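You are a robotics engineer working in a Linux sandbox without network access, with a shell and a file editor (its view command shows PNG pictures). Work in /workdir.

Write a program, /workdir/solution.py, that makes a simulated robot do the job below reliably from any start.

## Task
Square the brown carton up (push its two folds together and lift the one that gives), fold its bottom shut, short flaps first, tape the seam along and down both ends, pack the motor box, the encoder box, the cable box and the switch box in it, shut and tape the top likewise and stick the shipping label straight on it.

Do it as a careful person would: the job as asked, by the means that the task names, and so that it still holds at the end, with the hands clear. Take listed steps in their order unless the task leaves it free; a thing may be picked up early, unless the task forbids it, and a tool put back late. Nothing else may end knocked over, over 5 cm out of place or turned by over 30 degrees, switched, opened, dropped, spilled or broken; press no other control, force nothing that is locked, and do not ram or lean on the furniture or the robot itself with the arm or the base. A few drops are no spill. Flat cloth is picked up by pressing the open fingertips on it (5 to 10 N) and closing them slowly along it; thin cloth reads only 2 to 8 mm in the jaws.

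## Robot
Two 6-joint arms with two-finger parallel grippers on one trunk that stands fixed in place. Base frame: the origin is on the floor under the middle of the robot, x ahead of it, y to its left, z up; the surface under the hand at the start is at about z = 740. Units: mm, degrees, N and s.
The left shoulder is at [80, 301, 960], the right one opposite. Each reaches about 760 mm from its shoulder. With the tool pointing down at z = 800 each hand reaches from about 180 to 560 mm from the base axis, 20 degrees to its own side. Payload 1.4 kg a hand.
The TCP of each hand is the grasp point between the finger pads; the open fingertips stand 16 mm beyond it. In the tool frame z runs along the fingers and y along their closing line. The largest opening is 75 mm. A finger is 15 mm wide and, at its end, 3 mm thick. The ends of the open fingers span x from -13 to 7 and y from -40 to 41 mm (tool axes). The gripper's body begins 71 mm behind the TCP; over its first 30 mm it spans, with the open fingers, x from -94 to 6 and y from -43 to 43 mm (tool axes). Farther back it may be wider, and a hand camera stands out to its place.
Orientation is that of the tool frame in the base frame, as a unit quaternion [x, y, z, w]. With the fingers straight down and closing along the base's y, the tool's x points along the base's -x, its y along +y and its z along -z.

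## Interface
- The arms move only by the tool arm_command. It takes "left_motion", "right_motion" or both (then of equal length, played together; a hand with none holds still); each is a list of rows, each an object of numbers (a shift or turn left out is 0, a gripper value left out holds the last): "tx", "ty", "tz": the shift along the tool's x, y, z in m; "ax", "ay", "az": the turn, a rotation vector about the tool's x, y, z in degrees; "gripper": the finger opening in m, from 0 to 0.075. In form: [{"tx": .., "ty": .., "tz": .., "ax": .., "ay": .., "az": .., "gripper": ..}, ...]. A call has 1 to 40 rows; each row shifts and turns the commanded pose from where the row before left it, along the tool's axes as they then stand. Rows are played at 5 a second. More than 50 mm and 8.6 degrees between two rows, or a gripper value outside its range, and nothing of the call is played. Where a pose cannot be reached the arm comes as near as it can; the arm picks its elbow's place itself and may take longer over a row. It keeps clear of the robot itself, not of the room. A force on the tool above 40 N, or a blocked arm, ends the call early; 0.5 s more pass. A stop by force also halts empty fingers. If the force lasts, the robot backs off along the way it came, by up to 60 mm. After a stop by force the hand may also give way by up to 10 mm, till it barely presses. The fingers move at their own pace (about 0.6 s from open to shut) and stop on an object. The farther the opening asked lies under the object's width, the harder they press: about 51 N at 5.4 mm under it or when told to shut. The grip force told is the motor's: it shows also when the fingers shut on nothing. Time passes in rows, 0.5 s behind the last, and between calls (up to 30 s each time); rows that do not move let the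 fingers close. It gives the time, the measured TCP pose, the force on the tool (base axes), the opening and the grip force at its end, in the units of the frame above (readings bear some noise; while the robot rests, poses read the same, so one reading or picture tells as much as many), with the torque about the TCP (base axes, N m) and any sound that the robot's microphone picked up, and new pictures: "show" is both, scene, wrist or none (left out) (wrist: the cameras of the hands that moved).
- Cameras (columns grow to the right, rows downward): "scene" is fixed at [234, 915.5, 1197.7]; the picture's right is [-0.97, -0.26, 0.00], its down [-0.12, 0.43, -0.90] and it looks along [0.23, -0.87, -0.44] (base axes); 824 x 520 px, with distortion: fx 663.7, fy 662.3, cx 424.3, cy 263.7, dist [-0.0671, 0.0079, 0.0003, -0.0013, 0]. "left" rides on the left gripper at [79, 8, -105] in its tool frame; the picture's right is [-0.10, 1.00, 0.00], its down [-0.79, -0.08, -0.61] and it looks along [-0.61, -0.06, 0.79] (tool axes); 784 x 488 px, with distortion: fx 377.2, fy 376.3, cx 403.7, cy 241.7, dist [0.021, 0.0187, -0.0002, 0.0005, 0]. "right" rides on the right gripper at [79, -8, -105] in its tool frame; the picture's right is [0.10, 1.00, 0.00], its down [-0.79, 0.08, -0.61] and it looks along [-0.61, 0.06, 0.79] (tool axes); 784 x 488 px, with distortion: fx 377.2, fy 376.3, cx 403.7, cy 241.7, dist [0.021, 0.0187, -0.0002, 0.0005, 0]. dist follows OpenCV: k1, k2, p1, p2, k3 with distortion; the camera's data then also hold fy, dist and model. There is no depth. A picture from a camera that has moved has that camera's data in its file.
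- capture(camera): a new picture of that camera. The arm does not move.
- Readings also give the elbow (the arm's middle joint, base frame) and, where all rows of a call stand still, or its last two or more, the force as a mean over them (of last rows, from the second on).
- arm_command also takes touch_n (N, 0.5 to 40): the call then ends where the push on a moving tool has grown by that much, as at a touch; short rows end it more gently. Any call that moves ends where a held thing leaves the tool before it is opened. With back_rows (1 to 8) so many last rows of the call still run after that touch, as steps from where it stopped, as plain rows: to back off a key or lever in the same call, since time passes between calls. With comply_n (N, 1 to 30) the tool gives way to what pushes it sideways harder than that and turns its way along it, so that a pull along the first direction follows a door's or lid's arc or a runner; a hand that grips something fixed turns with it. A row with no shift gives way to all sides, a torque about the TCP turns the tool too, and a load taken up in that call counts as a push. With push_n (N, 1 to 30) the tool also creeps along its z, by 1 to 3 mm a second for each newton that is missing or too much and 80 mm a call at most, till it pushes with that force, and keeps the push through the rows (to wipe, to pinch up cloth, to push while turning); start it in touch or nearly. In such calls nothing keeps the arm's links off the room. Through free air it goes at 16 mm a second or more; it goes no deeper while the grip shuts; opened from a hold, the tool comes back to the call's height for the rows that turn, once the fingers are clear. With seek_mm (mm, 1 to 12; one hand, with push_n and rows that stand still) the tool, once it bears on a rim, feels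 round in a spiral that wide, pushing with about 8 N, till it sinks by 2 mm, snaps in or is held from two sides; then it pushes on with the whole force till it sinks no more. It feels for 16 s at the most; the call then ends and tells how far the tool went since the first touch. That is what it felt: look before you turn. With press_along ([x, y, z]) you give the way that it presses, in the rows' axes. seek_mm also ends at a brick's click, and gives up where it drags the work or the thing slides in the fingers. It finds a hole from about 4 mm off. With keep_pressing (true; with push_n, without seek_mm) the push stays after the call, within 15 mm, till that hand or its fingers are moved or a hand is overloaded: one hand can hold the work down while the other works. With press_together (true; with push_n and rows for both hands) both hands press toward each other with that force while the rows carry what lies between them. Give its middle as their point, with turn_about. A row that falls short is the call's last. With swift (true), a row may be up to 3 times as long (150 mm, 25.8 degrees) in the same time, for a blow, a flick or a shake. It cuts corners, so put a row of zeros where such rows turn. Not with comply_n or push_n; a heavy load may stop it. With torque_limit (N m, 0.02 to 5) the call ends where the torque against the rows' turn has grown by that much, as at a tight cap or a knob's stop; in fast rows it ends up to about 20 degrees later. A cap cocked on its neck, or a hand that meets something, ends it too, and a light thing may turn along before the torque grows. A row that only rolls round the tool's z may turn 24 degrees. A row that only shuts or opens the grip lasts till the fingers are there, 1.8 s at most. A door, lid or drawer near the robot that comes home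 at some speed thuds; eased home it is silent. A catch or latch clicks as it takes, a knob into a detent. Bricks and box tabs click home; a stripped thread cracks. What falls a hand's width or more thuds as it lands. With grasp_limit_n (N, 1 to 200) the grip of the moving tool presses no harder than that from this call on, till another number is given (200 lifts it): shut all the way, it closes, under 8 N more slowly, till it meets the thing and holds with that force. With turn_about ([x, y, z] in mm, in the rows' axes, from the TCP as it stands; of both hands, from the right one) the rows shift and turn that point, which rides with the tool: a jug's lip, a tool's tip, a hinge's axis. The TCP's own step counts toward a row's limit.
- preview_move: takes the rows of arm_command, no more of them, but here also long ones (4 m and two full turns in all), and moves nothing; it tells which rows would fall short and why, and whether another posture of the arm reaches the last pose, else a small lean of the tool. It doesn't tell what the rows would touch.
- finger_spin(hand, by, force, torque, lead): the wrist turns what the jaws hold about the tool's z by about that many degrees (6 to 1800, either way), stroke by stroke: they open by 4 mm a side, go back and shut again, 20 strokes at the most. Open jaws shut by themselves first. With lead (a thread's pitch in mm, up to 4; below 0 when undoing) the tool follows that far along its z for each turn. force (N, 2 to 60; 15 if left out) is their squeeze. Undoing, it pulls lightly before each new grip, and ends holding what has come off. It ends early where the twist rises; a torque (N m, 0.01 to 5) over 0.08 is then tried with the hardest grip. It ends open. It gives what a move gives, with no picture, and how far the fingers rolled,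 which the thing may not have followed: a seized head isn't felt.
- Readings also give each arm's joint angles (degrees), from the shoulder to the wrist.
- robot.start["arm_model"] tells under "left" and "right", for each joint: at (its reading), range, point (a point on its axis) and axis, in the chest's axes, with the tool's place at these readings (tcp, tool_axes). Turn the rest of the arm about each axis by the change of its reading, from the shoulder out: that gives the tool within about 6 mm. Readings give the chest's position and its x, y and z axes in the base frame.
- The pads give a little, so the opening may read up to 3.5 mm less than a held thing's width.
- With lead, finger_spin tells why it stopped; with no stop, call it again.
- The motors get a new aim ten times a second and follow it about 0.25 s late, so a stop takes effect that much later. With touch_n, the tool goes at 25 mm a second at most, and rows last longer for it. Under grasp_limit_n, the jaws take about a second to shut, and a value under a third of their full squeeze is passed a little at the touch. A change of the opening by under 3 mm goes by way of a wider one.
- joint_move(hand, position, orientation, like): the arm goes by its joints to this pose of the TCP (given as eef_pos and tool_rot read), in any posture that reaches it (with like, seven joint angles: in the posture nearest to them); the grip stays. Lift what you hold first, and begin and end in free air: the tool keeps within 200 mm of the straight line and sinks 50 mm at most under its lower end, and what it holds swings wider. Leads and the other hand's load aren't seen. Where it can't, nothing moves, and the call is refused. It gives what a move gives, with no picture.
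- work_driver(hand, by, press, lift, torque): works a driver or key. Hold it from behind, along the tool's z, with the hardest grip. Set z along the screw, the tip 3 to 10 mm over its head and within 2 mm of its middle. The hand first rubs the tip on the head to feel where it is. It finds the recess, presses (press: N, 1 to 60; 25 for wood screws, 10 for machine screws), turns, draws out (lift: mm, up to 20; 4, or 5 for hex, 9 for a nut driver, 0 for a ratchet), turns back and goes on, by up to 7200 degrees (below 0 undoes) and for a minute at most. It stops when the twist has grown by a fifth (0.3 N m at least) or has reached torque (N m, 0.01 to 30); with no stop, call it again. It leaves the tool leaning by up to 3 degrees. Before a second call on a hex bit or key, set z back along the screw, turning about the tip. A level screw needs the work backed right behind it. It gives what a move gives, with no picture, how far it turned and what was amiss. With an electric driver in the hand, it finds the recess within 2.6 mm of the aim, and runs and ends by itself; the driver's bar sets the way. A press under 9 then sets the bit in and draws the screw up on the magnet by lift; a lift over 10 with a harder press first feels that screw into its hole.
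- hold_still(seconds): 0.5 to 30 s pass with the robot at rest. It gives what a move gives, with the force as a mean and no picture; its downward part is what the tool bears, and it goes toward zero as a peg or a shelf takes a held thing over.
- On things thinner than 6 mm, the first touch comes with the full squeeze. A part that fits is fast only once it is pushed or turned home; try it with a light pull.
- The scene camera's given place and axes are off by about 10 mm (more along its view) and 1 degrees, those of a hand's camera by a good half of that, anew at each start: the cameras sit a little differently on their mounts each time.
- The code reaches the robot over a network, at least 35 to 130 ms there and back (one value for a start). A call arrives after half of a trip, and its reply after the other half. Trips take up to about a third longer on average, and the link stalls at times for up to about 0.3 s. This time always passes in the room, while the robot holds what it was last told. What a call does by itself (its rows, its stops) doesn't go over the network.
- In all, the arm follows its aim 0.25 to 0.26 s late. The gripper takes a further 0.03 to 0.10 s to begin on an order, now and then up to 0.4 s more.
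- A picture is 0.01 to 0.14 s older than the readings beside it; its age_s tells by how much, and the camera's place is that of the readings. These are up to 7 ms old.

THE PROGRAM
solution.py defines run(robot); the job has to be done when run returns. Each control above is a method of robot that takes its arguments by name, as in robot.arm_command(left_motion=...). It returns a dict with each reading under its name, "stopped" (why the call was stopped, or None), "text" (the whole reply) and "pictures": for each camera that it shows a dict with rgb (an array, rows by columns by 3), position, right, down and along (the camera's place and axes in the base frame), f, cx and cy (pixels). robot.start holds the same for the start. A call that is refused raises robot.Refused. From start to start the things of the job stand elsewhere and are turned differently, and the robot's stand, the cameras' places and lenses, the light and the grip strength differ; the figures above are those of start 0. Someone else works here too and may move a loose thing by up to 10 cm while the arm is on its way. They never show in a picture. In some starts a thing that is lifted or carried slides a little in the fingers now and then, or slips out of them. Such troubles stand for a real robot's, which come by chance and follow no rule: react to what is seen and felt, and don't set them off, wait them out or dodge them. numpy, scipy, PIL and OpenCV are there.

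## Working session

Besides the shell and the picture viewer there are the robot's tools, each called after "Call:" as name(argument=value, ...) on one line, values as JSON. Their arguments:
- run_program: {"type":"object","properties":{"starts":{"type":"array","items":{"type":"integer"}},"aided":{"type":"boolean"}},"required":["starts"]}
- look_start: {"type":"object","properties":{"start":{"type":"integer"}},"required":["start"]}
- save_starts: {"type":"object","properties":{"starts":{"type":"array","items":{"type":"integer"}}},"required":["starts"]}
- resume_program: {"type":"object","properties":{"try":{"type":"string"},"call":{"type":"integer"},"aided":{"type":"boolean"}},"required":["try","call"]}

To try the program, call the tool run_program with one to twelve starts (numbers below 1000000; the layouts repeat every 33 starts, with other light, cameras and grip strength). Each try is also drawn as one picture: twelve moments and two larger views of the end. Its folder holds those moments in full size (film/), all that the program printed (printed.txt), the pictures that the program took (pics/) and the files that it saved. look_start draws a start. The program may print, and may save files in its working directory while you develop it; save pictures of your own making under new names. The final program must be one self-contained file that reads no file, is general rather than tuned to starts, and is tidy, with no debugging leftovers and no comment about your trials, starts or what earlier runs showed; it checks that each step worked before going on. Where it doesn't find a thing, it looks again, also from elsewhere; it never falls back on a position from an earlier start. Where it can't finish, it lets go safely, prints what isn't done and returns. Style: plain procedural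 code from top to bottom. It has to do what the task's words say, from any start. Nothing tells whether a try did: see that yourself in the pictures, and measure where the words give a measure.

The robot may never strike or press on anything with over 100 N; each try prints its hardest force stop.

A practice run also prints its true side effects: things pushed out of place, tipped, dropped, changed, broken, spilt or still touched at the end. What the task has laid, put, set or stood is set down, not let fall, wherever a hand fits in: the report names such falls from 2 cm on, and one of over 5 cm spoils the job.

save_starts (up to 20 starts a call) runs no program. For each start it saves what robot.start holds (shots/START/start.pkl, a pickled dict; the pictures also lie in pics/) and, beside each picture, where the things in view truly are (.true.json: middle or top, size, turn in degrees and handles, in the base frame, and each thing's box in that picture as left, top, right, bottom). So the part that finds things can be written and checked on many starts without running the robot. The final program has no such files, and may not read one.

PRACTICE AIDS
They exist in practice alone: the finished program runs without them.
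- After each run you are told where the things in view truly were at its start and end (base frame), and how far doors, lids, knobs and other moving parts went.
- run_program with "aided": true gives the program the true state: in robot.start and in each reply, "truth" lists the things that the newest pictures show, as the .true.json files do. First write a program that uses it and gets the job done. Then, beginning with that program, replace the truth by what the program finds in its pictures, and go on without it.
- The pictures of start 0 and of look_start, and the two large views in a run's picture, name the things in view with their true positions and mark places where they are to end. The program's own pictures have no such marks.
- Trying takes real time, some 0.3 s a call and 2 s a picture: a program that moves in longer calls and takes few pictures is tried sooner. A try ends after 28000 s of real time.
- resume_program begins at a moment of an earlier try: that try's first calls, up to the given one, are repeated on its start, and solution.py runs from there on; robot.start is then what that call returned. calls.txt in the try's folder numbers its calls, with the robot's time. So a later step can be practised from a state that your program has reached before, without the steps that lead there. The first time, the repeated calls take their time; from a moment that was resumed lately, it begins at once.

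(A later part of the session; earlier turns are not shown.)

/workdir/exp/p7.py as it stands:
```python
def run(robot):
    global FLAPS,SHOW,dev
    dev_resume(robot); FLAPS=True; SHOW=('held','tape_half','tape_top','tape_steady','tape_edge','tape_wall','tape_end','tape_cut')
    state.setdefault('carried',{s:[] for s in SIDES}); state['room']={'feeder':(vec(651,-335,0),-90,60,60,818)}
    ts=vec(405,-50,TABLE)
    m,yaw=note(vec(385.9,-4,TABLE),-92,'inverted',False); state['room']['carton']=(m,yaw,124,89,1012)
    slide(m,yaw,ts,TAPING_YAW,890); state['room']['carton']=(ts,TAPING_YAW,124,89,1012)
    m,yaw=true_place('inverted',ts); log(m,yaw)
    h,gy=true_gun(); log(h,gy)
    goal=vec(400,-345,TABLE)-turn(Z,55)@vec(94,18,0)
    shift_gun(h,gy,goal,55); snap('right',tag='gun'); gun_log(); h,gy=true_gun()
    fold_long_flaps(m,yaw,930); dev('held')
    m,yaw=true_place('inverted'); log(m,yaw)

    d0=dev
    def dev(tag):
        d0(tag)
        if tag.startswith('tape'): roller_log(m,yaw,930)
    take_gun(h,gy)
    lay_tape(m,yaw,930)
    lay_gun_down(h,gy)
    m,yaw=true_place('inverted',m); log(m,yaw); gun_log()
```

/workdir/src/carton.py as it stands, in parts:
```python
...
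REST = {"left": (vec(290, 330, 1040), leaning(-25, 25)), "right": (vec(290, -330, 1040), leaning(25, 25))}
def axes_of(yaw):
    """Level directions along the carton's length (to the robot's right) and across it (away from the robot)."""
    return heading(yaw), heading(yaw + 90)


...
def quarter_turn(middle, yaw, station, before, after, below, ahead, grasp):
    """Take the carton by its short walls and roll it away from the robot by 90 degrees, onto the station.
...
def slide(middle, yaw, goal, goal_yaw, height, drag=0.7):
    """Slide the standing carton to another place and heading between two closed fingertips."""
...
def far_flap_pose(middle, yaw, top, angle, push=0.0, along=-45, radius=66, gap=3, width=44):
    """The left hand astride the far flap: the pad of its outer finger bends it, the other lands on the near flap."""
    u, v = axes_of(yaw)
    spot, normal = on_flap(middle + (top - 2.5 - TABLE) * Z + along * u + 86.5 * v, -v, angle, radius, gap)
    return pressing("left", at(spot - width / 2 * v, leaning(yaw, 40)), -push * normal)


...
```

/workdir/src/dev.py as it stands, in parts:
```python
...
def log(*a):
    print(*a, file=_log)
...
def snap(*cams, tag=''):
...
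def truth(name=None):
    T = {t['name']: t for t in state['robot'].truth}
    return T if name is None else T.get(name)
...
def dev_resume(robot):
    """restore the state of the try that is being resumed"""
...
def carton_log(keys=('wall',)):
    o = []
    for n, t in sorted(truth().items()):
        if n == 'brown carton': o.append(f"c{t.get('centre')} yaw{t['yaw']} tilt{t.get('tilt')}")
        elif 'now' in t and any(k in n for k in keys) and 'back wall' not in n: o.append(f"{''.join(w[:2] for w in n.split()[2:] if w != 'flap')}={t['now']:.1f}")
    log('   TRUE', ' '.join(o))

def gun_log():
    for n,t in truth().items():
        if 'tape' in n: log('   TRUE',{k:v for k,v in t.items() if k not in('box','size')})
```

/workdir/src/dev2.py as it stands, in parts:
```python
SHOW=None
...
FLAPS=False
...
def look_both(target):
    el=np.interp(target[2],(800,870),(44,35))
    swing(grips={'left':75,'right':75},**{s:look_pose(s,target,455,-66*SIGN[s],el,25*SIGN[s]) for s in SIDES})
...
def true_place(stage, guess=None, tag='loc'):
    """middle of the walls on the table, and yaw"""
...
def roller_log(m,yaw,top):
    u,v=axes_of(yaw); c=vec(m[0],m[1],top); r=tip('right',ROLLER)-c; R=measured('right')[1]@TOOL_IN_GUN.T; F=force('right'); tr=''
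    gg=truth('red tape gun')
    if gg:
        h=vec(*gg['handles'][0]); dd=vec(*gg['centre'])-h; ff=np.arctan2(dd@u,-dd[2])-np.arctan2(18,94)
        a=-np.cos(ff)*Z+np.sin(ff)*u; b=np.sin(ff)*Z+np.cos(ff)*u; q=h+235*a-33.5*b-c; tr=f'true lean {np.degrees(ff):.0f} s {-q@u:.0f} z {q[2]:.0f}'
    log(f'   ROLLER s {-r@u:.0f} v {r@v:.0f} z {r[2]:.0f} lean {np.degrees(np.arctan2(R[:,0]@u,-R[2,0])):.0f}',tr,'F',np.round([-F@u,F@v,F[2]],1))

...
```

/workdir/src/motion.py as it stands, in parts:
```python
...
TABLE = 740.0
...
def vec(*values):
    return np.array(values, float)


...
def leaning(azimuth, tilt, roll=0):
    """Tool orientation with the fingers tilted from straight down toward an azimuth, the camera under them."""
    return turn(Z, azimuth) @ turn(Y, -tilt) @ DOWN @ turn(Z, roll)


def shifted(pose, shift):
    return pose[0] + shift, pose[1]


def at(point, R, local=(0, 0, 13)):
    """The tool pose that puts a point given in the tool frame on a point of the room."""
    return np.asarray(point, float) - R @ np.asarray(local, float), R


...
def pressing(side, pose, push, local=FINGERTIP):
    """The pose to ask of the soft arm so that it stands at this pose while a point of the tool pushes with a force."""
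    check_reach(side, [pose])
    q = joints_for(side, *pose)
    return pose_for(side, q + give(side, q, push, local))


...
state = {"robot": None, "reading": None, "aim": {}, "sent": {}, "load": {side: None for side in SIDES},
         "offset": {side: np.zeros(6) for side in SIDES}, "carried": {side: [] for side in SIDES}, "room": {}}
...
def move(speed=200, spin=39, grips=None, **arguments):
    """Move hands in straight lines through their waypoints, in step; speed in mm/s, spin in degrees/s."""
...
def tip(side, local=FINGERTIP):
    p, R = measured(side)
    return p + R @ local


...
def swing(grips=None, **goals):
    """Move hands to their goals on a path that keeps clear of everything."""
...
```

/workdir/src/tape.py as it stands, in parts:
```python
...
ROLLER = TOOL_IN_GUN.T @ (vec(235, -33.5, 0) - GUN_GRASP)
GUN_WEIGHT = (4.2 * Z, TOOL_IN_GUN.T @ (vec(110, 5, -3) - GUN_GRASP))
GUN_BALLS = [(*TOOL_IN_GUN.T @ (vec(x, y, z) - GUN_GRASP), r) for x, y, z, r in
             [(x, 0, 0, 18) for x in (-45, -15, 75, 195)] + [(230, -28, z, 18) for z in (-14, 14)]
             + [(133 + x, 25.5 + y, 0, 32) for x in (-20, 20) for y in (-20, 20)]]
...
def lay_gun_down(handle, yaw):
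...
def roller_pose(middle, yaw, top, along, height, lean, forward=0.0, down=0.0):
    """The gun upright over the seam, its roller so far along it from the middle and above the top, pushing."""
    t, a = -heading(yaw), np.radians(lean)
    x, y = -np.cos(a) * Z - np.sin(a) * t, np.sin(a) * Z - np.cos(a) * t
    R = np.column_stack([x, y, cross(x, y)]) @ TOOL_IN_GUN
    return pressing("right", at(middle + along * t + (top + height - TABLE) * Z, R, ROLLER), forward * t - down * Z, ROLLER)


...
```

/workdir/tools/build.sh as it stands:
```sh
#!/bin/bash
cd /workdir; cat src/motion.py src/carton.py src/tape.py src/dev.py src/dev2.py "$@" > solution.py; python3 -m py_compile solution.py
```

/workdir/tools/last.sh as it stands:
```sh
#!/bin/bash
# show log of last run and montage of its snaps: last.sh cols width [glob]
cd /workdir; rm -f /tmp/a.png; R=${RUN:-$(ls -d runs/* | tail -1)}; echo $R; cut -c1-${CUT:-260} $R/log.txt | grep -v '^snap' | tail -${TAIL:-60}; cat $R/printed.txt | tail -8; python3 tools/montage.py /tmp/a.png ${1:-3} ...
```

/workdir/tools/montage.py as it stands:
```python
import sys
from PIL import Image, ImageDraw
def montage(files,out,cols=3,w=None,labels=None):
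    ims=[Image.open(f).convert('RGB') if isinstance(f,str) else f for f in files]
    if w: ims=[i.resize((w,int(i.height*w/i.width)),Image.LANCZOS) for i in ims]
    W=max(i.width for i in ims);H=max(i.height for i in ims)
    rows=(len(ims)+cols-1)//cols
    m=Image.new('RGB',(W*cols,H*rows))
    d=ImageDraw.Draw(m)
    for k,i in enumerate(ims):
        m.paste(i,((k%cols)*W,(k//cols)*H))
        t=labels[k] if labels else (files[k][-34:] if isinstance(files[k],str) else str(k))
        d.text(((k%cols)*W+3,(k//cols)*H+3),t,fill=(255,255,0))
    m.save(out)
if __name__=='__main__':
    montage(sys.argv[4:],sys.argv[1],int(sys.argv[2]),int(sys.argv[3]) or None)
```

```bash
cd /workdir; cat exp/p9.py; CUT=170 TAIL=50 tools/last.sh 4 400
```

```text
def run(robot):
    dev_resume(robot); state['robot'].quiet=True
    m,yaw=vec(368,-56,TABLE),-49; u,v=axes_of(yaw)
    def go(*points,speed=50):
        move(speed=speed, right=[roller_pose(m, yaw, 930, *p) for p in points]); r=tip('right',ROLLER)-m
        rip='rip' in state['reading']['text']; log(points[-1],f's {-r@u:.0f} z {r[2]-190:.0f}',[l for l in state['reading']['text'].split('\n') if 'heard' in l]); return -r@u,rip
    s,_=go((8,12,15,0,6))
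    for F in (1.5,3):
        go((s,12,15,0,F)); s2,rip=go((s+20,12,15,0,F))
        if not rip: go((s,12,15,0,F)); go((s,12,15,0,6)); s2,rip=go((s+10,12,15,0,6))
        s=s2
    s,_=go((s,12,15,0,6))
    for gap in (30,24,18,12):
        go((s,12,15),(s,26,15),(s+gap,26,15),(s+gap,12,15)); s1,r1=go((s+gap,12,15,0,6)); s2,rip=go((s+gap+14,12,15,0,6))
        log('gap',round(s1-s),r1,rip)
        if rip or r1: break
        go((s2,12,15),(s2,26,15),(s,26,15))
    snap('scene',tag='end')
runs/059_start4
resumed /workdir/runs/055_start4/states.pkl 120
(8, 12, 15, 0, 6) s 12 z 11 []
(np.float64(11.919733793368124), 12, 15, 0, 1.5) s 14 z 12 []
(np.float64(31.919733793368124), 12, 15, 0, 1.5) s 29 z 12 []
(np.float64(29.088768534553648), 12, 15, 0, 3) s 29 z 11 ['heard: rip']
(np.float64(49.08876853455365), 12, 15, 0, 3) s 44 z 11 ['heard: rip']
(np.float64(44.2427307996698), 12, 15, 0, 6) s 42 z 11 []
(np.float64(72.03276118405846), 12, 15) s 74 z 13 []
(np.float64(72.03276118405846), 12, 15, 0, 6) s 71 z 11 ['heard: rip']
(np.float64(86.03276118405846), 12, 15, 0, 6) s 78 z 12 ['heard: rip']
gap 29 True True
```

```bash
cd /workdir; cat > exp/p10.py <<'EOF'
def run(robot):
    global FLAPS,SHOW
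    dev_resume(robot); state['robot'].quiet=True
    m,yaw,top=vec(403.9,-44.7,TABLE),-35,930; u,v=axes_of(yaw)
    state['load']['right']=GUN_WEIGHT; state['carried']['right']=GUN_BALLS
    def where():
        r=tip('right',ROLLER)-m; return vec(-r@u, r[2]-190)
    def go(*points,speed=50):
        why=move(speed=speed, right=[roller_pose(m, yaw, 930, *p) for p in points]); r=tip('right',ROLLER)-m
        rip='rip' in state['reading']['text']; log(f"#{state['robot'].n}",np.array(points[-1]),f's {-r@u:.0f} z {r[2]-190:.0f} v {r@v:.0f}',[l for l in state['reading']['text'].split('\n') if 'heard' in l],why or ''); return rip
    def look(tag):
        snap('scene',tag=tag); carton_log(('flap',)); roller_log(m,yaw,930)
    swing(right=roller_pose(m, yaw, top, -185, 40, 0))
    go((-170,-62,0),speed=130)
    go((-136,-62,0,4.5),speed=60); wall=where()[0]; look('touch')
    go((wall,-30,0,4.5,-0.5))
    zc=-30+(-5-where()[1])
    go((wall,zc,0,4.5,-0.5))
    for k in range(2):
        e=-5-where()[1]
        if e>3: zc+=e; go((wall,zc,0,4.5,-0.5))
    look('edge')
    go((wall-4,-5,0),(wall-4,22,2),(wall+19,24,4),speed=80)
    e=wall+19-where()[0]
    go((wall+19+e,12,4,0,5)); look('landed')
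    go((wall+45+e,12,5,0,5))
    go((-10,12,10,0,6)); look('half')
EOF
tools/build.sh exp/p10.py
```

```text
(no output)
```

Call:
resume_program(try="057_start4", call=82, aided=true)

```text
start 4: the program ran to its end; ended at 164 s after 13 calls; force stops 0; side effects: spares carton back bottom is still touched; spares carton front bottom is still touched; tape gun is still touched; picture: runs/060_start4/film.png
truly, at the start (base frame, mm): brown carton middle [430.0, 105.0, 742.0], turned -90.0 degrees; motor box middle [492.0, 329.0, 760.0], turned -51.0 degrees; brown carton inside top [385.0, 105.0, 828.0], turned -90.0 degrees; encoder box middle [512.0, 459.0, 757.0], turned -89.0 degrees; cable box middle [634.0, 184.0, 754.0], turned -118.0 degrees; switch box middle [625.0, 440.0, 755.0], turned 146.0 degrees; shipping label middle [625.0, -335.0, 815.0], turned -90.0 degrees; tennis ball middle [360.0, 500.0, 777.0], turned -90.0 degrees; brown carton back bottom flap middle [336.0, -65.0, 752.0], turned to 0.0 degrees (shut 90.0, open 0.0); brown carton right bottom flap middle [340.0, -100.0, 745.0], turned to -0.0 degrees (shut 90.0, open 0.0); white dish middle [360.0, 500.0, 751.0], turned -90.0 degrees; brown carton back wall middle [430.0, -65.0, 752.0], turned to 178.0 degrees (shut 90.0, open 0.0); brown carton front bottom flap middle [336.0, 105.0, 742.0], turned to 0.0 degrees (shut 90.0, open 0.0); brown carton right wall middle [430.0, -100.0, 745.0], turned to 2.0 degrees (shut 90.0, open 0.0); blue shorts middle [26.0, 643.0, 766.0], its own corners (two of the hem, then the upper outer ends) [[76.0, 628.0, 741.0], [-6.0, 598.0, 741.0], [-17.0, 655.0, 761.0], [-9.0, 674.0, 741.0]], the middle of its top edge [-56.0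, 623.0, 759.0], 28% lying open; brown carton left bottom flap middle [340.0, 140.0, 749.0], turned to 0.0 degrees (shut 90.0, open 0.0)
truly, at the end (base frame, mm): brown carton middle [354.0, -116.0, 876.0], turned -35.0 degrees; brown carton inside top [404.0, -45.0, 921.0], turned -35.0 degrees; encoder box middle [512.0, 459.0, 757.0], turned -89.0 degrees; switch box middle [625.0, 440.0, 755.0], turned 146.0 degrees; shipping label middle [625.0, -335.0, 815.0], turned -90.0 degrees; brown carton left bottom flap middle [342.0, -3.0, 921.0], turned to 92.5 degrees (shut 90.0, open 0.0); brown carton front bottom flap middle [379.0, -81.0, 927.0], turned to 90.3 degrees (shut 90.0, open 0.0); brown carton back bottom flap middle [435.0, -14.0, 927.0], turned to 90.3 degrees (shut 90.0, open 0.0); red tape gun middle [433.0, -60.0, 1090.0], turned -2.0 degrees; brown carton left wall middle [308.0, 24.0, 876.0], turned to 87.8 degrees (shut 90.0, open 0.0); brown carton back wall middle [460.0, 22.0, 876.0], turned to 92.2 degrees (shut 90.0, open 0.0); brown carton right bottom flap middle [472.0, -92.0, 922.0], turned to 91.7 degrees (shut 90.0, open 0.0); brown carton left top flap middle [308.0, 24.0, 786.0], turned to 0.0 degrees (shut 90.0, open 0.0); brown carton front top flap middle [355.0, -115.0, 783.0], turned to 2.6 degrees (shut 90.0, open 0.0); brown carton right wall middle [506.0, -118.0, 876.0], turned to 87.8 degrees (shut 90.0, open 0.0); brown carton right top flap middle [506.0, -118.0, 786.0], turned to -0.0 degrees (shut 90.0, open 0.0)
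truly, parts that move: brown carton back bottom flap turns from 90 (shut) to 0 (open) degrees: 0 at the start, 0 to 90.3 on the way, 90.3 at the end; brown carton right bottom flap turns from 90 (shut) to 0 (open) degrees: -0 at the start, -0 to 91.7 on the way, 91.7 at the end; brown carton back wall turns from 90 (shut) to 0 (open) degrees: 178 at the start, 92.2 to 178 on the way, 92.2 at the end; brown carton front bottom flap turns from 90 (shut) to 0 (open) degrees: 0 at the start, 0 to 90.3 on the way, 90.3 at the end; brown carton right wall turns from 90 (shut) to 0 (open) degrees: 2 at the start, 2 to 87.8 on the way, 87.8 at the end; brown carton left bottom flap turns from 90 (shut) to 0 (open) degrees: 0 at the start, 0 to 92.5 on the way, 92.5 at the end; brown carton left wall turns from 90 (shut) to 0 (open) degrees: 87.8 at the start, 87.8 to 87.8 on the way, 87.8 at the end; brown carton left top flap turns from 90 (shut) to 0 (open) degrees: 0 at the start, 0 to 0 on the way, 0 at the end
```

```bash
cd /workdir; CUT=170 TAIL=50 tools/last.sh 2 600
```

```text
runs/060_start4
resumed /workdir/runs/057_start4/states.pkl 82
#84 [-170  -62    0] s -166 z -68 v -4 [] 
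#85 [-136.   -62.     0.     4.5] s -139 z -68 v -6 [] 
   TRUE c[354.0, -116.0, 876.0] yaw-35.0 tilt90 babo=90.3 frbo=90.3 frto=2.5 lebo=92.5 leto=0.0 ribo=91.7 rito=-0.0
   ROLLER s -139 v -6 z -68 lean -1 true lean 1 s -140 z -71 F [-8.2  0.7 -1.8]
#87 [-138.6  -30.     0.     4.5   -0.5] s -139 z -41 v -5 [] 
#88 [-138.6    5.8    0.     4.5   -0.5] s -140 z -6 v -6 [] 
   TRUE c[354.0, -116.0, 876.0] yaw-35.0 tilt90 babo=90.3 frbo=90.3 frto=2.5 lebo=92.5 leto=0.0 ribo=91.7 rito=-0.0
   ROLLER s -140 v -6 z -6 lean -1 true lean 1 s -138 z -8 F [-4.  -0.3 -4.7]
#90 [-119.6   24.     4. ] s -115 z 19 v -1 [] 
#91 [-124.7   12.     4.     0.     5. ] s -115 z 11 v -2 [] 
   TRUE c[354.0, -116.0, 876.0] yaw-35.0 tilt90 babo=90.3 frbo=90.3 frto=2.5 lebo=92.5 leto=0.0 ribo=91.7 rito=-0.0
   ROLLER s -115 v -2 z 11 lean 3 true lean 4 s -106 z 10 F [-0.9  0.5  2.1]
#93 [-98.7  12.    5.    0.    5. ] s -103 z 10 v 1 [] 
#94 [-10  12  10   0   6] s -18 z 10 v -0 [] 
   TRUE c[354.0, -116.0, 876.0] yaw-35.0 tilt90 babo=90.3 frbo=90.3 frto=2.6 lebo=92.5 leto=0.0 ribo=91.7 rito=-0.0
   ROLLER s -18 v -0 z 10 lean 11 true lean 13 s -14 z 9 F [-1.5  1.8  3.7]
```

```bash
cd /workdir; for r in 055 057 058; do echo == $r; grep -v '^snap' runs/${r}_start4/log.txt | grep -n -E 'heard|ROLLER' | cut -c1-220 | tail -22; done; python3 tools/montage.py /tmp/a.png 2 700 runs/060_start4/s*.png
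```

```text
== 055
6:#115 t=176.1 rt=42  R[ 381.9  -53.6 1132.6] e[22.2  8.8 72.7] F[ 1.6 -1.   5.3] w21.8 heard: rip, rip, rip
13:#122 t=186.6 rt=71  R[ 236.7  112.4 1079.7] e[ 1.8  0.6 -1. ] F[-0.4 -3.6 -5.9] w21.8 heard: rip, rip
20:#129 t=202.8 rt=110  R[ 388.  -416.3  937.6] e[7.2 2.9 7.6] F[-3.8  2.3 -0.6] w21.8 the left forearm leant on something, up to 6 N ; heard: snap
22:#131 t=209.7 rt=130  R[ 396.4 -428.8  769.4] e[15.6 -9.6 10.4] F[-1.1  0.3  3.4] w21.8 heard: thud, thud ; stops so far: 1, the hardest at 51 N
== 057
35:   ROLLER s -167 v -3 z -64 lean -1 true lean 0 s -159 z -62 F [-3.2  1.2 -3.4]
37:#85 t=156.5 rt=158  R[ 457.1 -100.9 1087.4] e[ 56.3 -47.6  23.6] F[11.  -4.6 -2.6] w22.7 heard: rip
39:   ROLLER s -104 v -62 z -28 lean 19 true lean 25 s -120 z -29 F [-11.6   2.5  -2.6]
41:#88 t=160.7 rt=170  L[434.4  65.  975.4] e[-4.  -2.5  5.9] F[-5.2 -0.5 -1. ] w0.0 heard: snap
42:   ROLLER s 8 v -54 z -45 lean 4 true lean 6 s 12 z -53 F [-1.1  1.6 -3.1]
45:   ROLLER s 105 v -39 z -43 lean 36 true lean 36 s 109 z -53 F [-0.9 -2.8 -4.2]
49:   ROLLER s 106 v -44 z -46 lean 36 true lean 37 s 109 z -53 F [ 1.5 -3.6 -3.3]
52:   ROLLER s 133 v -13 z -24 lean 54 true lean 55 s 133 z -28 F [ 0.7 -0.5 -5.6]
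55:   ROLLER s 82 v -37 z 0 lean 64 true lean 65 s 83 z -3 F [-0.8  1.2 -3.6]
58:   ROLLER s 81 v -40 z -44 lean 65 true lean 66 s 80 z -46 F [ 0.5  0.  -2.2]
61:   ROLLER s 239 v 3 z -60 lean 22 true lean 23 s 248 z -68 F [ 0.3 -1.  -5.5]
== 058
5:   ROLLER s -175 v 2 z -69 lean -1 true lean 0 s -167 z -68 F [-2.4  1.2 -2.7]
8:   ROLLER s -140 v -4 z -72 lean -1 true lean 0 s -138 z -72 F [-7.6  0.8 -1.8]
9:#6 t=155.1 rt=17  R[ 554.8 -137.9 1093.7] e[ 40.  -26.6  -1.7] F[ 3.8 -3.3 -5.9] w21.8 heard: rip
11:   ROLLER s -140 v -4 z -25 lean -1 true lean 1 s -140 z -27 F [-5.  -0.5 -5.9]
14:   ROLLER s -121 v -2 z 11 lean 6 true lean 7 s -116 z 11 F [-2.8  2.  -0.8]
17:   ROLLER s -51 v 2 z 7 lean 17 true lean 19 s -48 z 10 F [-1.1 -1.3  4. ]
21:   ROLLER s -52 v 4 z 8 lean 17 true lean 18 s -47 z 10 F [ 0.5 -0.9  0.4]
22:#15 t=168.1 rt=51  R[ 290.    57.2 1080.3] e[40.8 -5.4 19.8] F[ 0.   0.6 -0.3] w21.8 heard: snap ; stops so far: 1
24:   ROLLER s 23 v 19 z 7 lean 52 true lean 54 s 26 z 9 F [ 0.3  0.5 -0.3]
28:   ROLLER s 19 v 13 z 6 lean 53 true lean 54 s 21 z 10 F [ 0.8 -1.8  0.5]
31:   ROLLER s 39 v 9 z 8 lean 71 true lean 72 s 39 z 10 F [-4.4 -4.1 -2.7]
34:   ROLLER s 18 v 2 z 34 lean 77 true lean 78 s 23 z 37 F [-0.5 -0.5 -3.4]
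37:   ROLLER s 3 v 6 z 4 lean 79 true lean 80 s 7 z 8 F [ 0.3 -2.4  0.6]
40:   ROLLER s 65 v 25 z -2 lean 52 true lean 57 s 57 z 7 F [-6.7 -3.1  4.1]
```

View /tmp/a.png

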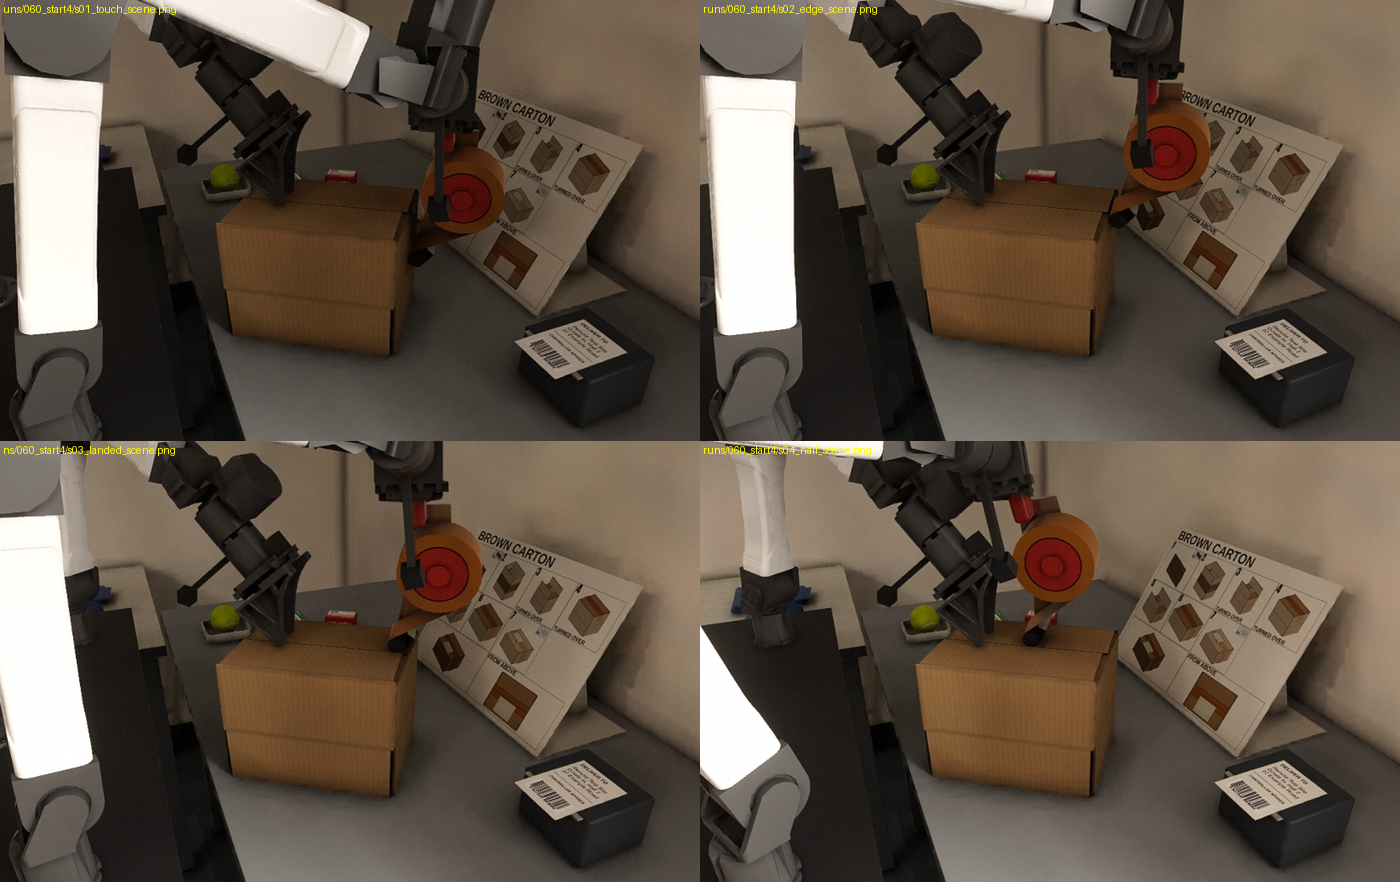

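```bash
cd /workdir; sed -i 's/0,4\.5/0,6.5/g; s/4,0,5))/4,0,8))/; s/12,5,0,5))/12,5,0,8))/; s/10,0,6))/10,0,8))/' exp/p10.py; tools/build.sh exp/p10.py; tail -12 exp/p10.py
```

```text
    go((wall,-30,0,6.5,-0.5))
    zc=-30+(-5-where()[1])
    go((wall,zc,0,6.5,-0.5))
    for k in range(2):
        e=-5-where()[1]
        if e>3: zc+=e; go((wall,zc,0,6.5,-0.5))
    look('edge')
    go((wall-4,-5,0),(wall-4,22,2),(wall+19,24,4),speed=80)
    e=wall+19-where()[0]
    go((wall+19+e,12,4,0,8)); look('landed')
    go((wall+45+e,12,5,0,8))
    go((-10,12,10,0,8)); look('half')
```

Call:
resume_program(try="057_start4", call=82, aided=true)

```text
start 4: the program ran to its end; ended at 165 s after 13 calls; force stops 0; side effects: spares carton back bottom is still touched; spares carton front bottom is still touched; tape gun is still touched; picture: runs/061_start4/film.png
truly, at the start (base frame, mm): brown carton middle [430.0, 105.0, 742.0], turned -90.0 degrees; motor box middle [492.0, 329.0, 760.0], turned -51.0 degrees; brown carton inside top [385.0, 105.0, 828.0], turned -90.0 degrees; encoder box middle [512.0, 459.0, 757.0], turned -89.0 degrees; cable box middle [634.0, 184.0, 754.0], turned -118.0 degrees; switch box middle [625.0, 440.0, 755.0], turned 146.0 degrees; shipping label middle [625.0, -335.0, 815.0], turned -90.0 degrees; tennis ball middle [360.0, 500.0, 777.0], turned -90.0 degrees; brown carton back bottom flap middle [336.0, -65.0, 752.0], turned to 0.0 degrees (shut 90.0, open 0.0); brown carton right bottom flap middle [340.0, -100.0, 745.0], turned to -0.0 degrees (shut 90.0, open 0.0); white dish middle [360.0, 500.0, 751.0], turned -90.0 degrees; brown carton back wall middle [430.0, -65.0, 752.0], turned to 178.0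 degrees (shut 90.0, open 0.0); brown carton front bottom flap middle [336.0, 105.0, 742.0], turned to 0.0 degrees (shut 90.0, open 0.0); brown carton right wall middle [430.0, -100.0, 745.0], turned to 2.0 degrees (shut 90.0, open 0.0); blue shorts middle [26.0, 643.0, 766.0], its own corners (two of the hem, then the upper outer ends) [[76.0, 628.0, 741.0], [-6.0, 598.0, 741.0], [-17.0, 655.0, 761.0], [-9.0, 674.0, 741.0]], the middle of its top edge [-56.0, 623.0, 759.0], 28% lying open; brown carton left bottom flap middle [340.0, 140.0, 749.0], turned to 0.0 degrees (shut 90.0, open 0.0)
truly, at the end (base frame, mm): brown carton middle [354.0, -116.0, 876.0], turned -35.0 degrees; brown carton inside top [404.0, -46.0, 921.0], turned -35.0 degrees; encoder box middle [512.0, 459.0, 757.0], turned -89.0 degrees; switch box middle [625.0, 440.0, 755.0], turned 146.0 degrees; shipping label middle [625.0, -335.0, 815.0], turned -90.0 degrees; brown carton left bottom flap middle [342.0, -3.0, 921.0], turned to 92.5 degrees (shut 90.0, open 0.0); brown carton front bottom flap middle [379.0, -81.0, 927.0], turned to 90.3 degrees (shut 90.0, open 0.0); red tape gun middle [429.0, -67.0, 1089.0], turned -32.0 degrees; brown carton back bottom flap middle [435.0, -14.0, 927.0], turned to 90.3 degrees (shut 90.0, open 0.0); brown carton left wall middle [308.0, 23.0, 876.0], turned to 87.8 degrees (shut 90.0, open 0.0); brown carton back wall middle [460.0, 21.0, 876.0], turned to 92.2 degrees (shut 90.0, open 0.0); brown carton right bottom flap middle [472.0, -92.0, 922.0], turned to 91.7 degrees (shut 90.0, open 0.0); brown carton left top flap middle [308.0, 24.0, 786.0], turned to 0.0 degrees (shut 90.0, open 0.0); brown carton front top flap middle [355.0, -115.0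, 783.0], turned to 2.6 degrees (shut 90.0, open 0.0); brown carton right wall middle [506.0, -118.0, 876.0], turned to 87.8 degrees (shut 90.0, open 0.0); brown carton right top flap middle [506.0, -118.0, 786.0], turned to -0.0 degrees (shut 90.0, open 0.0)
truly, parts that move: brown carton back bottom flap turns from 90 (shut) to 0 (open) degrees: 0 at the start, 0 to 90.3 on the way, 90.3 at the end; brown carton right bottom flap turns from 90 (shut) to 0 (open) degrees: -0 at the start, -0 to 91.7 on the way, 91.7 at the end; brown carton back wall turns from 90 (shut) to 0 (open) degrees: 178 at the start, 92.2 to 178 on the way, 92.2 at the end; brown carton front bottom flap turns from 90 (shut) to 0 (open) degrees: 0 at the start, 0 to 90.3 on the way, 90.3 at the end; brown carton right wall turns from 90 (shut) to 0 (open) degrees: 2 at the start, 2 to 87.8 on the way, 87.8 at the end; brown carton left bottom flap turns from 90 (shut) to 0 (open) degrees: 0 at the start, 0 to 92.5 on the way, 92.5 at the end; brown carton left wall turns from 90 (shut) to 0 (open) degrees: 87.8 at the start, 87.8 to 87.8 on the way, 87.8 at the end; brown carton left top flap turns from 90 (shut) to 0 (open) degrees: 0 at the start, 0 to 0 on the way, 0 at the end
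```

```bash
cd /workdir; CUT=170 TAIL=50 tools/last.sh 2 600
```

```text
runs/061_start4
resumed /workdir/runs/057_start4/states.pkl 82
#84 [-170  -62    0] s -167 z -66 v -3 [] 
#85 [-136.   -62.     0.     6.5] s -134 z -66 v -5 [] 
   TRUE c[354.0, -116.0, 876.0] yaw-35.0 tilt90 babo=90.3 frbo=90.3 frto=2.5 lebo=92.5 leto=0.0 ribo=91.7 rito=-0.0
   ROLLER s -134 v -5 z -66 lean -1 true lean 2 s -138 z -66 F [-8.8 -0.7 -2.1]
#87 [-133.7  -30.     0.     6.5   -0.5] s -134 z -40 v -6 ['heard: rip'] 
#88 [-133.7    4.9    0.     6.5   -0.5] s -135 z -7 v -6 ['heard: rip'] 
   TRUE c[354.0, -116.0, 876.0] yaw-35.0 tilt90 babo=90.3 frbo=90.3 frto=2.5 lebo=92.5 leto=0.0 ribo=91.7 rito=-0.0
   ROLLER s -135 v -6 z -7 lean -1 true lean 2 s -137 z -7 F [-6.4 -0.2 -5.3]
#90 [-114.7   24.     4. ] s -111 z 22 v 1 [] 
#91 [-118.8   12.     4.     0.     8. ] s -109 z 8 v -4 ['heard: rip'] 
   TRUE c[354.0, -116.0, 876.0] yaw-35.0 tilt90 babo=90.3 frbo=90.3 frto=2.6 lebo=92.5 leto=0.0 ribo=91.7 rito=-0.0
   ROLLER s -109 v -4 z 8 lean 2 true lean 4 s -102 z 10 F [-2.4  1.9  6.6]
#93 [-92.8  12.    5.    0.    8. ] s -99 z 8 v -2 ['heard: rip'] 
#94 [-10  12  10   0   8] s -18 z 8 v -2 ['heard: rip, rip'] 
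   TRUE c[354.0, -116.0, 876.0] yaw-35.0 tilt90 babo=90.3 frbo=90.3 frto=2.6 lebo=92.5 leto=0.0 ribo=91.7 rito=-0.0
   ROLLER s -18 v -2 z 8 lean 11 true lean 12 s -13 z 10 F [-0.7  0.6  4.9]
```

```bash
cd /workdir; tail -5 runs/061_start4/calls.txt | cut -c1-150; cat > exp/p11.py <<'EOF'
def run(robot):
    global FLAPS,SHOW
    dev_resume(robot); state['robot'].quiet=True
    m,yaw,top=vec(403.9,-44.7,TABLE),-35,930; u,v=axes_of(yaw); middle=m
    def where():
        r=tip('right',ROLLER)-m; return vec(-r@u, r[2]-190)
    def go(*points,speed=50):
        why=move(speed=speed, right=[roller_pose(m, yaw, 930, *p) for p in points]); r=tip('right',ROLLER)-m
        rip='rip' in state['reading']['text']; log(f"#{state['robot'].n}",np.array(points[-1]),f's {-r@u:.0f} z {r[2]-190:.0f} v {r@v:.0f}',[l for l in state['reading']['text'].split('\n') if 'heard' in l or 'leant' in l],why or ''); return rip
    def look(tag):
        snap('scene',tag=tag); carton_log(('flap',)); roller_log(m,yaw,930)
    def steady(push=0.0, lift=0.0, aside=0.0):
        spot = middle + (top + 2 + lift - TABLE) * Z - 30 * u + (28 + aside) * v
        return pressing("left", at(spot, leaning(-90, 55, -42)), -push * (Z + 0.2 * u))
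    off = far_flap_pose(middle, yaw, top, 90, gap=2)
    move(speed=100, left=[off, shifted(off, 20 * Z - 20 * u)])
    move(left=steady(lift=30, aside=75), grips={"left": 0})
    look('off')
    go((40, 12, 25, 0, 8), (95, 12, 38, 0, 8),speed=70)
    look('top')
    move(left=steady(lift=18))
    move(speed=60, left=steady(20))
    sc=95+(111-where()[0])
    go((sc,12,42,0,8)); look('edge')
    go((113,14,44),(125,22,46),(146,18,50),(146,-8,55),speed=80)
    e=-8-where()[1]
    go((136,-8+e,55,-7)); look('wall')
    go((136,-30+e,55,-7))
    go((136,-66,55,-7)); look('end')
    go((136, -60, 55), (165, -60, 46), (195, -60, 35), (235, -58, 23), speed=100); look('cut')
    move(left=[steady(), steady(lift=40, aside=40)]); look('done')
EOF
tools/build.sh exp/p11.py
```

```text
91 160.4 s arm_command
92 160.4 s capture
93 161.8 s arm_command
94 164.6 s arm_command
95 164.7 s capture
```

Call:
resume_program(try="061_start4", call=94, aided=true)

```text
start 4: the program ran to its end; ended at 190 s after 19 calls; force stops 0; side effects: tape gun is still touched; picture: runs/062_start4/film.png
truly, at the start (base frame, mm): brown carton middle [430.0, 105.0, 742.0], turned -90.0 degrees; motor box middle [492.0, 329.0, 760.0], turned -51.0 degrees; brown carton inside top [385.0, 105.0, 828.0], turned -90.0 degrees; encoder box middle [512.0, 459.0, 757.0], turned -89.0 degrees; cable box middle [634.0, 184.0, 754.0], turned -118.0 degrees; switch box middle [625.0, 440.0, 755.0], turned 146.0 degrees; shipping label middle [625.0, -335.0, 815.0], turned -90.0 degrees; tennis ball middle [360.0, 500.0, 777.0], turned -90.0 degrees; brown carton back bottom flap middle [336.0, -65.0, 752.0], turned to 0.0 degrees (shut 90.0, open 0.0); brown carton right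 bottom flap middle [340.0, -100.0, 745.0], turned to -0.0 degrees (shut 90.0, open 0.0); white dish middle [360.0, 500.0, 751.0], turned -90.0 degrees; brown carton back wall middle [430.0, -65.0, 752.0], turned to 178.0 degrees (shut 90.0, open 0.0); brown carton front bottom flap middle [336.0, 105.0, 742.0], turned to 0.0 degrees (shut 90.0, open 0.0); brown carton right wall middle [430.0, -100.0, 745.0], turned to 2.0 degrees (shut 90.0, open 0.0); blue shorts middle [26.0, 643.0, 766.0], its own corners (two of the hem, then the upper outer ends) [[76.0, 628.0, 741.0], [-6.0, 598.0, 741.0], [-17.0, 655.0, 761.0], [-9.0, 674.0, 741.0]], the middle of its top edge [-56.0, 623.0, 759.0], 28% lying open; brown carton left bottom flap middle [340.0, 140.0, 749.0], turned to 0.0 degrees (shut 90.0, open 0.0)
truly, at the end (base frame, mm): brown carton middle [353.0, -117.0, 876.0], turned -35.0 degrees; brown carton inside top [403.0, -47.0, 921.0], turned -35.0 degrees; encoder box middle [512.0, 459.0, 757.0], turned -89.0 degrees; switch box middle [625.0, 440.0, 755.0], turned 146.0 degrees; shipping label middle [625.0, -335.0, 815.0], turned -90.0 degrees; brown carton back bottom flap middle [434.0, -15.0, 927.0], turned to 90.3 degrees (shut 90.0, open 0.0); red tape gun middle [195.0, 99.0, 1009.0], turned -30.0 degrees; brown carton left bottom flap middle [341.0, -4.0, 922.0], turned to 91.1 degrees (shut 90.0, open 0.0); brown carton back wall middle [459.0, 20.0, 876.0], turned to 92.2 degrees (shut 90.0, open 0.0); brown carton front bottom flap middle [378.0, -82.0, 927.0], turned to 90.3 degrees (shut 90.0, open 0.0); brown carton left wall middle [307.0, 22.0, 876.0], turned to 87.8 degrees (shut 90.0, open 0.0); brown carton right bottom flap middle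 [471.0, -93.0, 922.0], turned to 91.7 degrees (shut 90.0, open 0.0); brown carton right wall middle [505.0, -119.0, 876.0], turned to 87.8 degrees (shut 90.0, open 0.0); brown carton left top flap middle [307.0, 22.0, 787.0], turned to 0.0 degrees (shut 90.0, open 0.0); brown carton front top flap middle [354.0, -116.0, 783.0], turned to 1.8 degrees (shut 90.0, open 0.0); brown carton right top flap middle [505.0, -119.0, 787.0], turned to -0.0 degrees (shut 90.0, open 0.0)
truly, parts that move: brown carton back bottom flap turns from 90 (shut) to 0 (open) degrees: 0 at the start, 0 to 90.4 on the way, 90.3 at the end; brown carton right bottom flap turns from 90 (shut) to 0 (open) degrees: -0 at the start, -0 to 91.7 on the way, 91.7 at the end; brown carton back wall turns from 90 (shut) to 0 (open) degrees: 178 at the start, 92.2 to 178 on the way, 92.2 at the end; brown carton front bottom flap turns from 90 (shut) to 0 (open) degrees: 0 at the start, 0 to 90.4 on the way, 90.3 at the end; brown carton right wall turns from 90 (shut) to 0 (open) degrees: 2 at the start, 2 to 87.8 on the way, 87.8 at the end; brown carton left bottom flap turns from 90 (shut) to 0 (open) degrees: 0 at the start, 0 to 92.5 on the way, 91.1 at the end; brown carton left wall turns from 90 (shut) to 0 (open) degrees: 87.8 at the start, 87.8 to 87.8 on the way, 87.8 at the end; brown carton left top flap turns from 90 (shut) to 0 (open) degrees: 0 at the start, 0 to 0 on the way, 0 at the end
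```

```bash
cd /workdir; CUT=170 TAIL=50 tools/last.sh 3 520
```

```text
runs/062_start4
resumed /workdir/runs/061_start4/states.pkl 94
   TRUE c[354.0, -116.0, 876.0] yaw-35.0 tilt90 babo=90.3 frbo=90.3 frto=2.5 lebo=92.5 leto=0.0 ribo=91.7 rito=-0.0
   ROLLER s -21 v 0 z 11 lean 11 true lean 13 s -16 z 10 F [-1.1  0.2  4.7]
#98 [95 12 38  0  8] s 84 z 12 v -6 ['heard: rip, rip, rip'] 
   TRUE c[354.0, -116.0, 876.0] yaw-35.0 tilt90 babo=90.3 frbo=90.3 frto=2.5 lebo=92.5 leto=0.0 ribo=91.7 rito=-0.0
   ROLLER s 84 v -6 z 12 lean 40 true lean 40 s 88 z 8 F [-2.4 -0.5  6.6]
#102 [121.4  12.   42.    0.    8. ] s 107 z 12 v -8 ['heard: rip'] 
   TRUE c[353.0, -117.0, 876.0] yaw-35.0 tilt90 babo=90.3 frbo=90.3 frto=3.0 lebo=92.5 leto=0.0 ribo=91.7 rito=-0.0
   ROLLER s 107 v -8 z 12 lean 44 true lean 45 s 108 z 8 F [-2.  -3.1  2. ]
#104 [146  -8  55] s 149 z -10 v 2 [] 
#105 [136.   -5.9  55.   -7. ] s 122 z 7 v -9 ['heard: rip'] 
   TRUE c[353.0, -117.0, 876.0] yaw-35.0 tilt90 babo=90.3 frbo=90.3 frto=3.1 lebo=92.0 leto=0.0 ribo=91.7 rito=-0.0
   ROLLER s 122 v -9 z 7 lean 58 true lean 58 s 129 z 1 F [ 4.  -3.2 -2.3]
#107 [136.  -27.9  55.   -7. ] s 122 z 6 v -1 [] 
#108 [136 -66  55  -7] s 128 z -61 v -6 ['heard: rip'] 
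   TRUE c[353.0, -117.0, 876.0] yaw-35.0 tilt90 babo=90.3 frbo=90.3 frto=3.2 lebo=91.5 leto=0.0 ribo=91.7 rito=-0.0
   ROLLER s 128 v -6 z -61 lean 58 true lean 58 s 134 z -65 F [ 5.9 -1.1 -2. ]
#110 [235 -58  23] s 238 z -64 v 0 ['heard: snap'] 
   TRUE c[353.0, -117.0, 876.0] yaw-35.0 tilt90 babo=90.4 frbo=90.3 frto=3.3 lebo=91.3 leto=0.0 ribo=91.7 rito=-0.0
   ROLLER s 238 v 0 z -64 lean 23 true lean 23 s 245 z -71 F [ 1.3 -0.7 -5.4]
   TRUE c[353.0, -117.0, 876.0] yaw-35.0 tilt90 babo=90.3 frbo=90.3 frto=1.8 lebo=91.1 leto=0.0 ribo=91.7 rito=-0.0
   ROLLER s 238 v 0 z -64 lean 23 true lean 23 s 246 z -71 F [-0.4 -0.7 -4.5]
```

View /tmp/a.png

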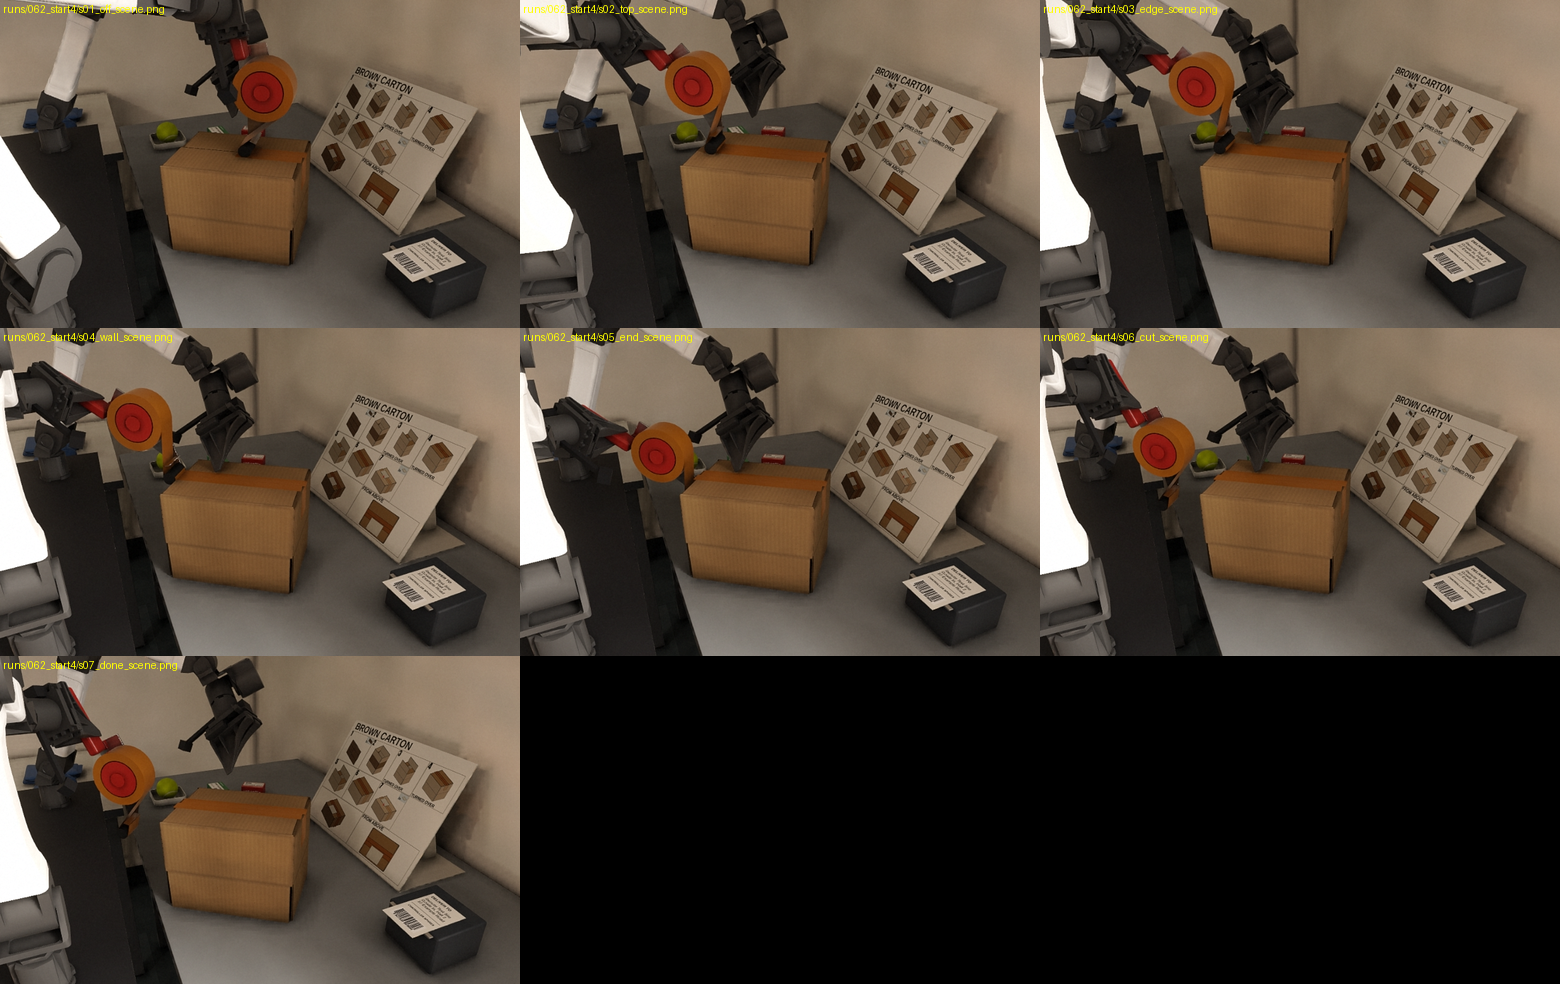

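```bash
cd /workdir; tail -3 runs/062_start4/calls.txt | cut -c1-150; cat > exp/p12.py <<'EOF'
def run(robot):
    dev_resume(robot); state['robot'].quiet=False
    m,yaw,top=vec(403,-46,TABLE),-35,930; u,v=axes_of(yaw); middle=m
    state['room']['carton']=(m,yaw,124,89,930)
    swing(left=REST['left'])
    lay_gun_down(vec(356,-430,TABLE),54); gun_log()
    m,yaw=true_place('inverted',m); log(m,yaw); gun_log()
    slide(m,yaw,vec(400,0,TABLE),-90,880)
    m,yaw=true_place('inverted',vec(400,0,TABLE)); log(m,yaw); gun_log()
EOF
tools/build.sh exp/p12.py; grep -n slide exp/p7.py; grep -n quarter exp/p*.py
```

```text
111 187.6 s capture
112 189.4 s arm_command
113 189.5 s capture
7:    slide(m,yaw,ts,TAPING_YAW,890); state['room']['carton']=(ts,TAPING_YAW,124,89,1012)
exp/p2.py:6:    quarter_turn(m,yaw,station,'lying','inverted',89,136,(0,20))
```

```bash
cd /workdir; cat > exp/p12.py <<'EOF'
def run(robot):
    global SHOW
    dev_resume(robot); state['robot'].quiet=False; SHOW=('held','down','slid')
    m,yaw,top=vec(403,-46,TABLE),-35,930; u,v=axes_of(yaw); middle=m
    state['room']['carton']=(m,yaw,124,89,930)
    swing(left=REST['left'])
    lay_gun_down(vec(356,-430,TABLE),54); gun_log()
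    m,yaw=true_place('inverted',m); log(m,yaw); gun_log()
    slide(m,yaw,vec(400,0,TABLE),-90,890); state['room']['carton']=(vec(400,0,TABLE),-90,124,89,930)
    m,yaw=true_place('inverted',vec(400,0,TABLE)); log(m,yaw); gun_log()
    station=vec(400,0,TABLE)
    quarter_turn(m,yaw,station,'inverted','lying',136,89,(-20,0))
    state['room']['carton']=(station,-90,124,136,918)
    look_both(station+90*Z); snap('left','right','scene',tag='lying'); carton_log(('left wall','flap')); log(truth('brown carton'))
EOF
tools/build.sh exp/p12.py
```

```text
(no output)
```

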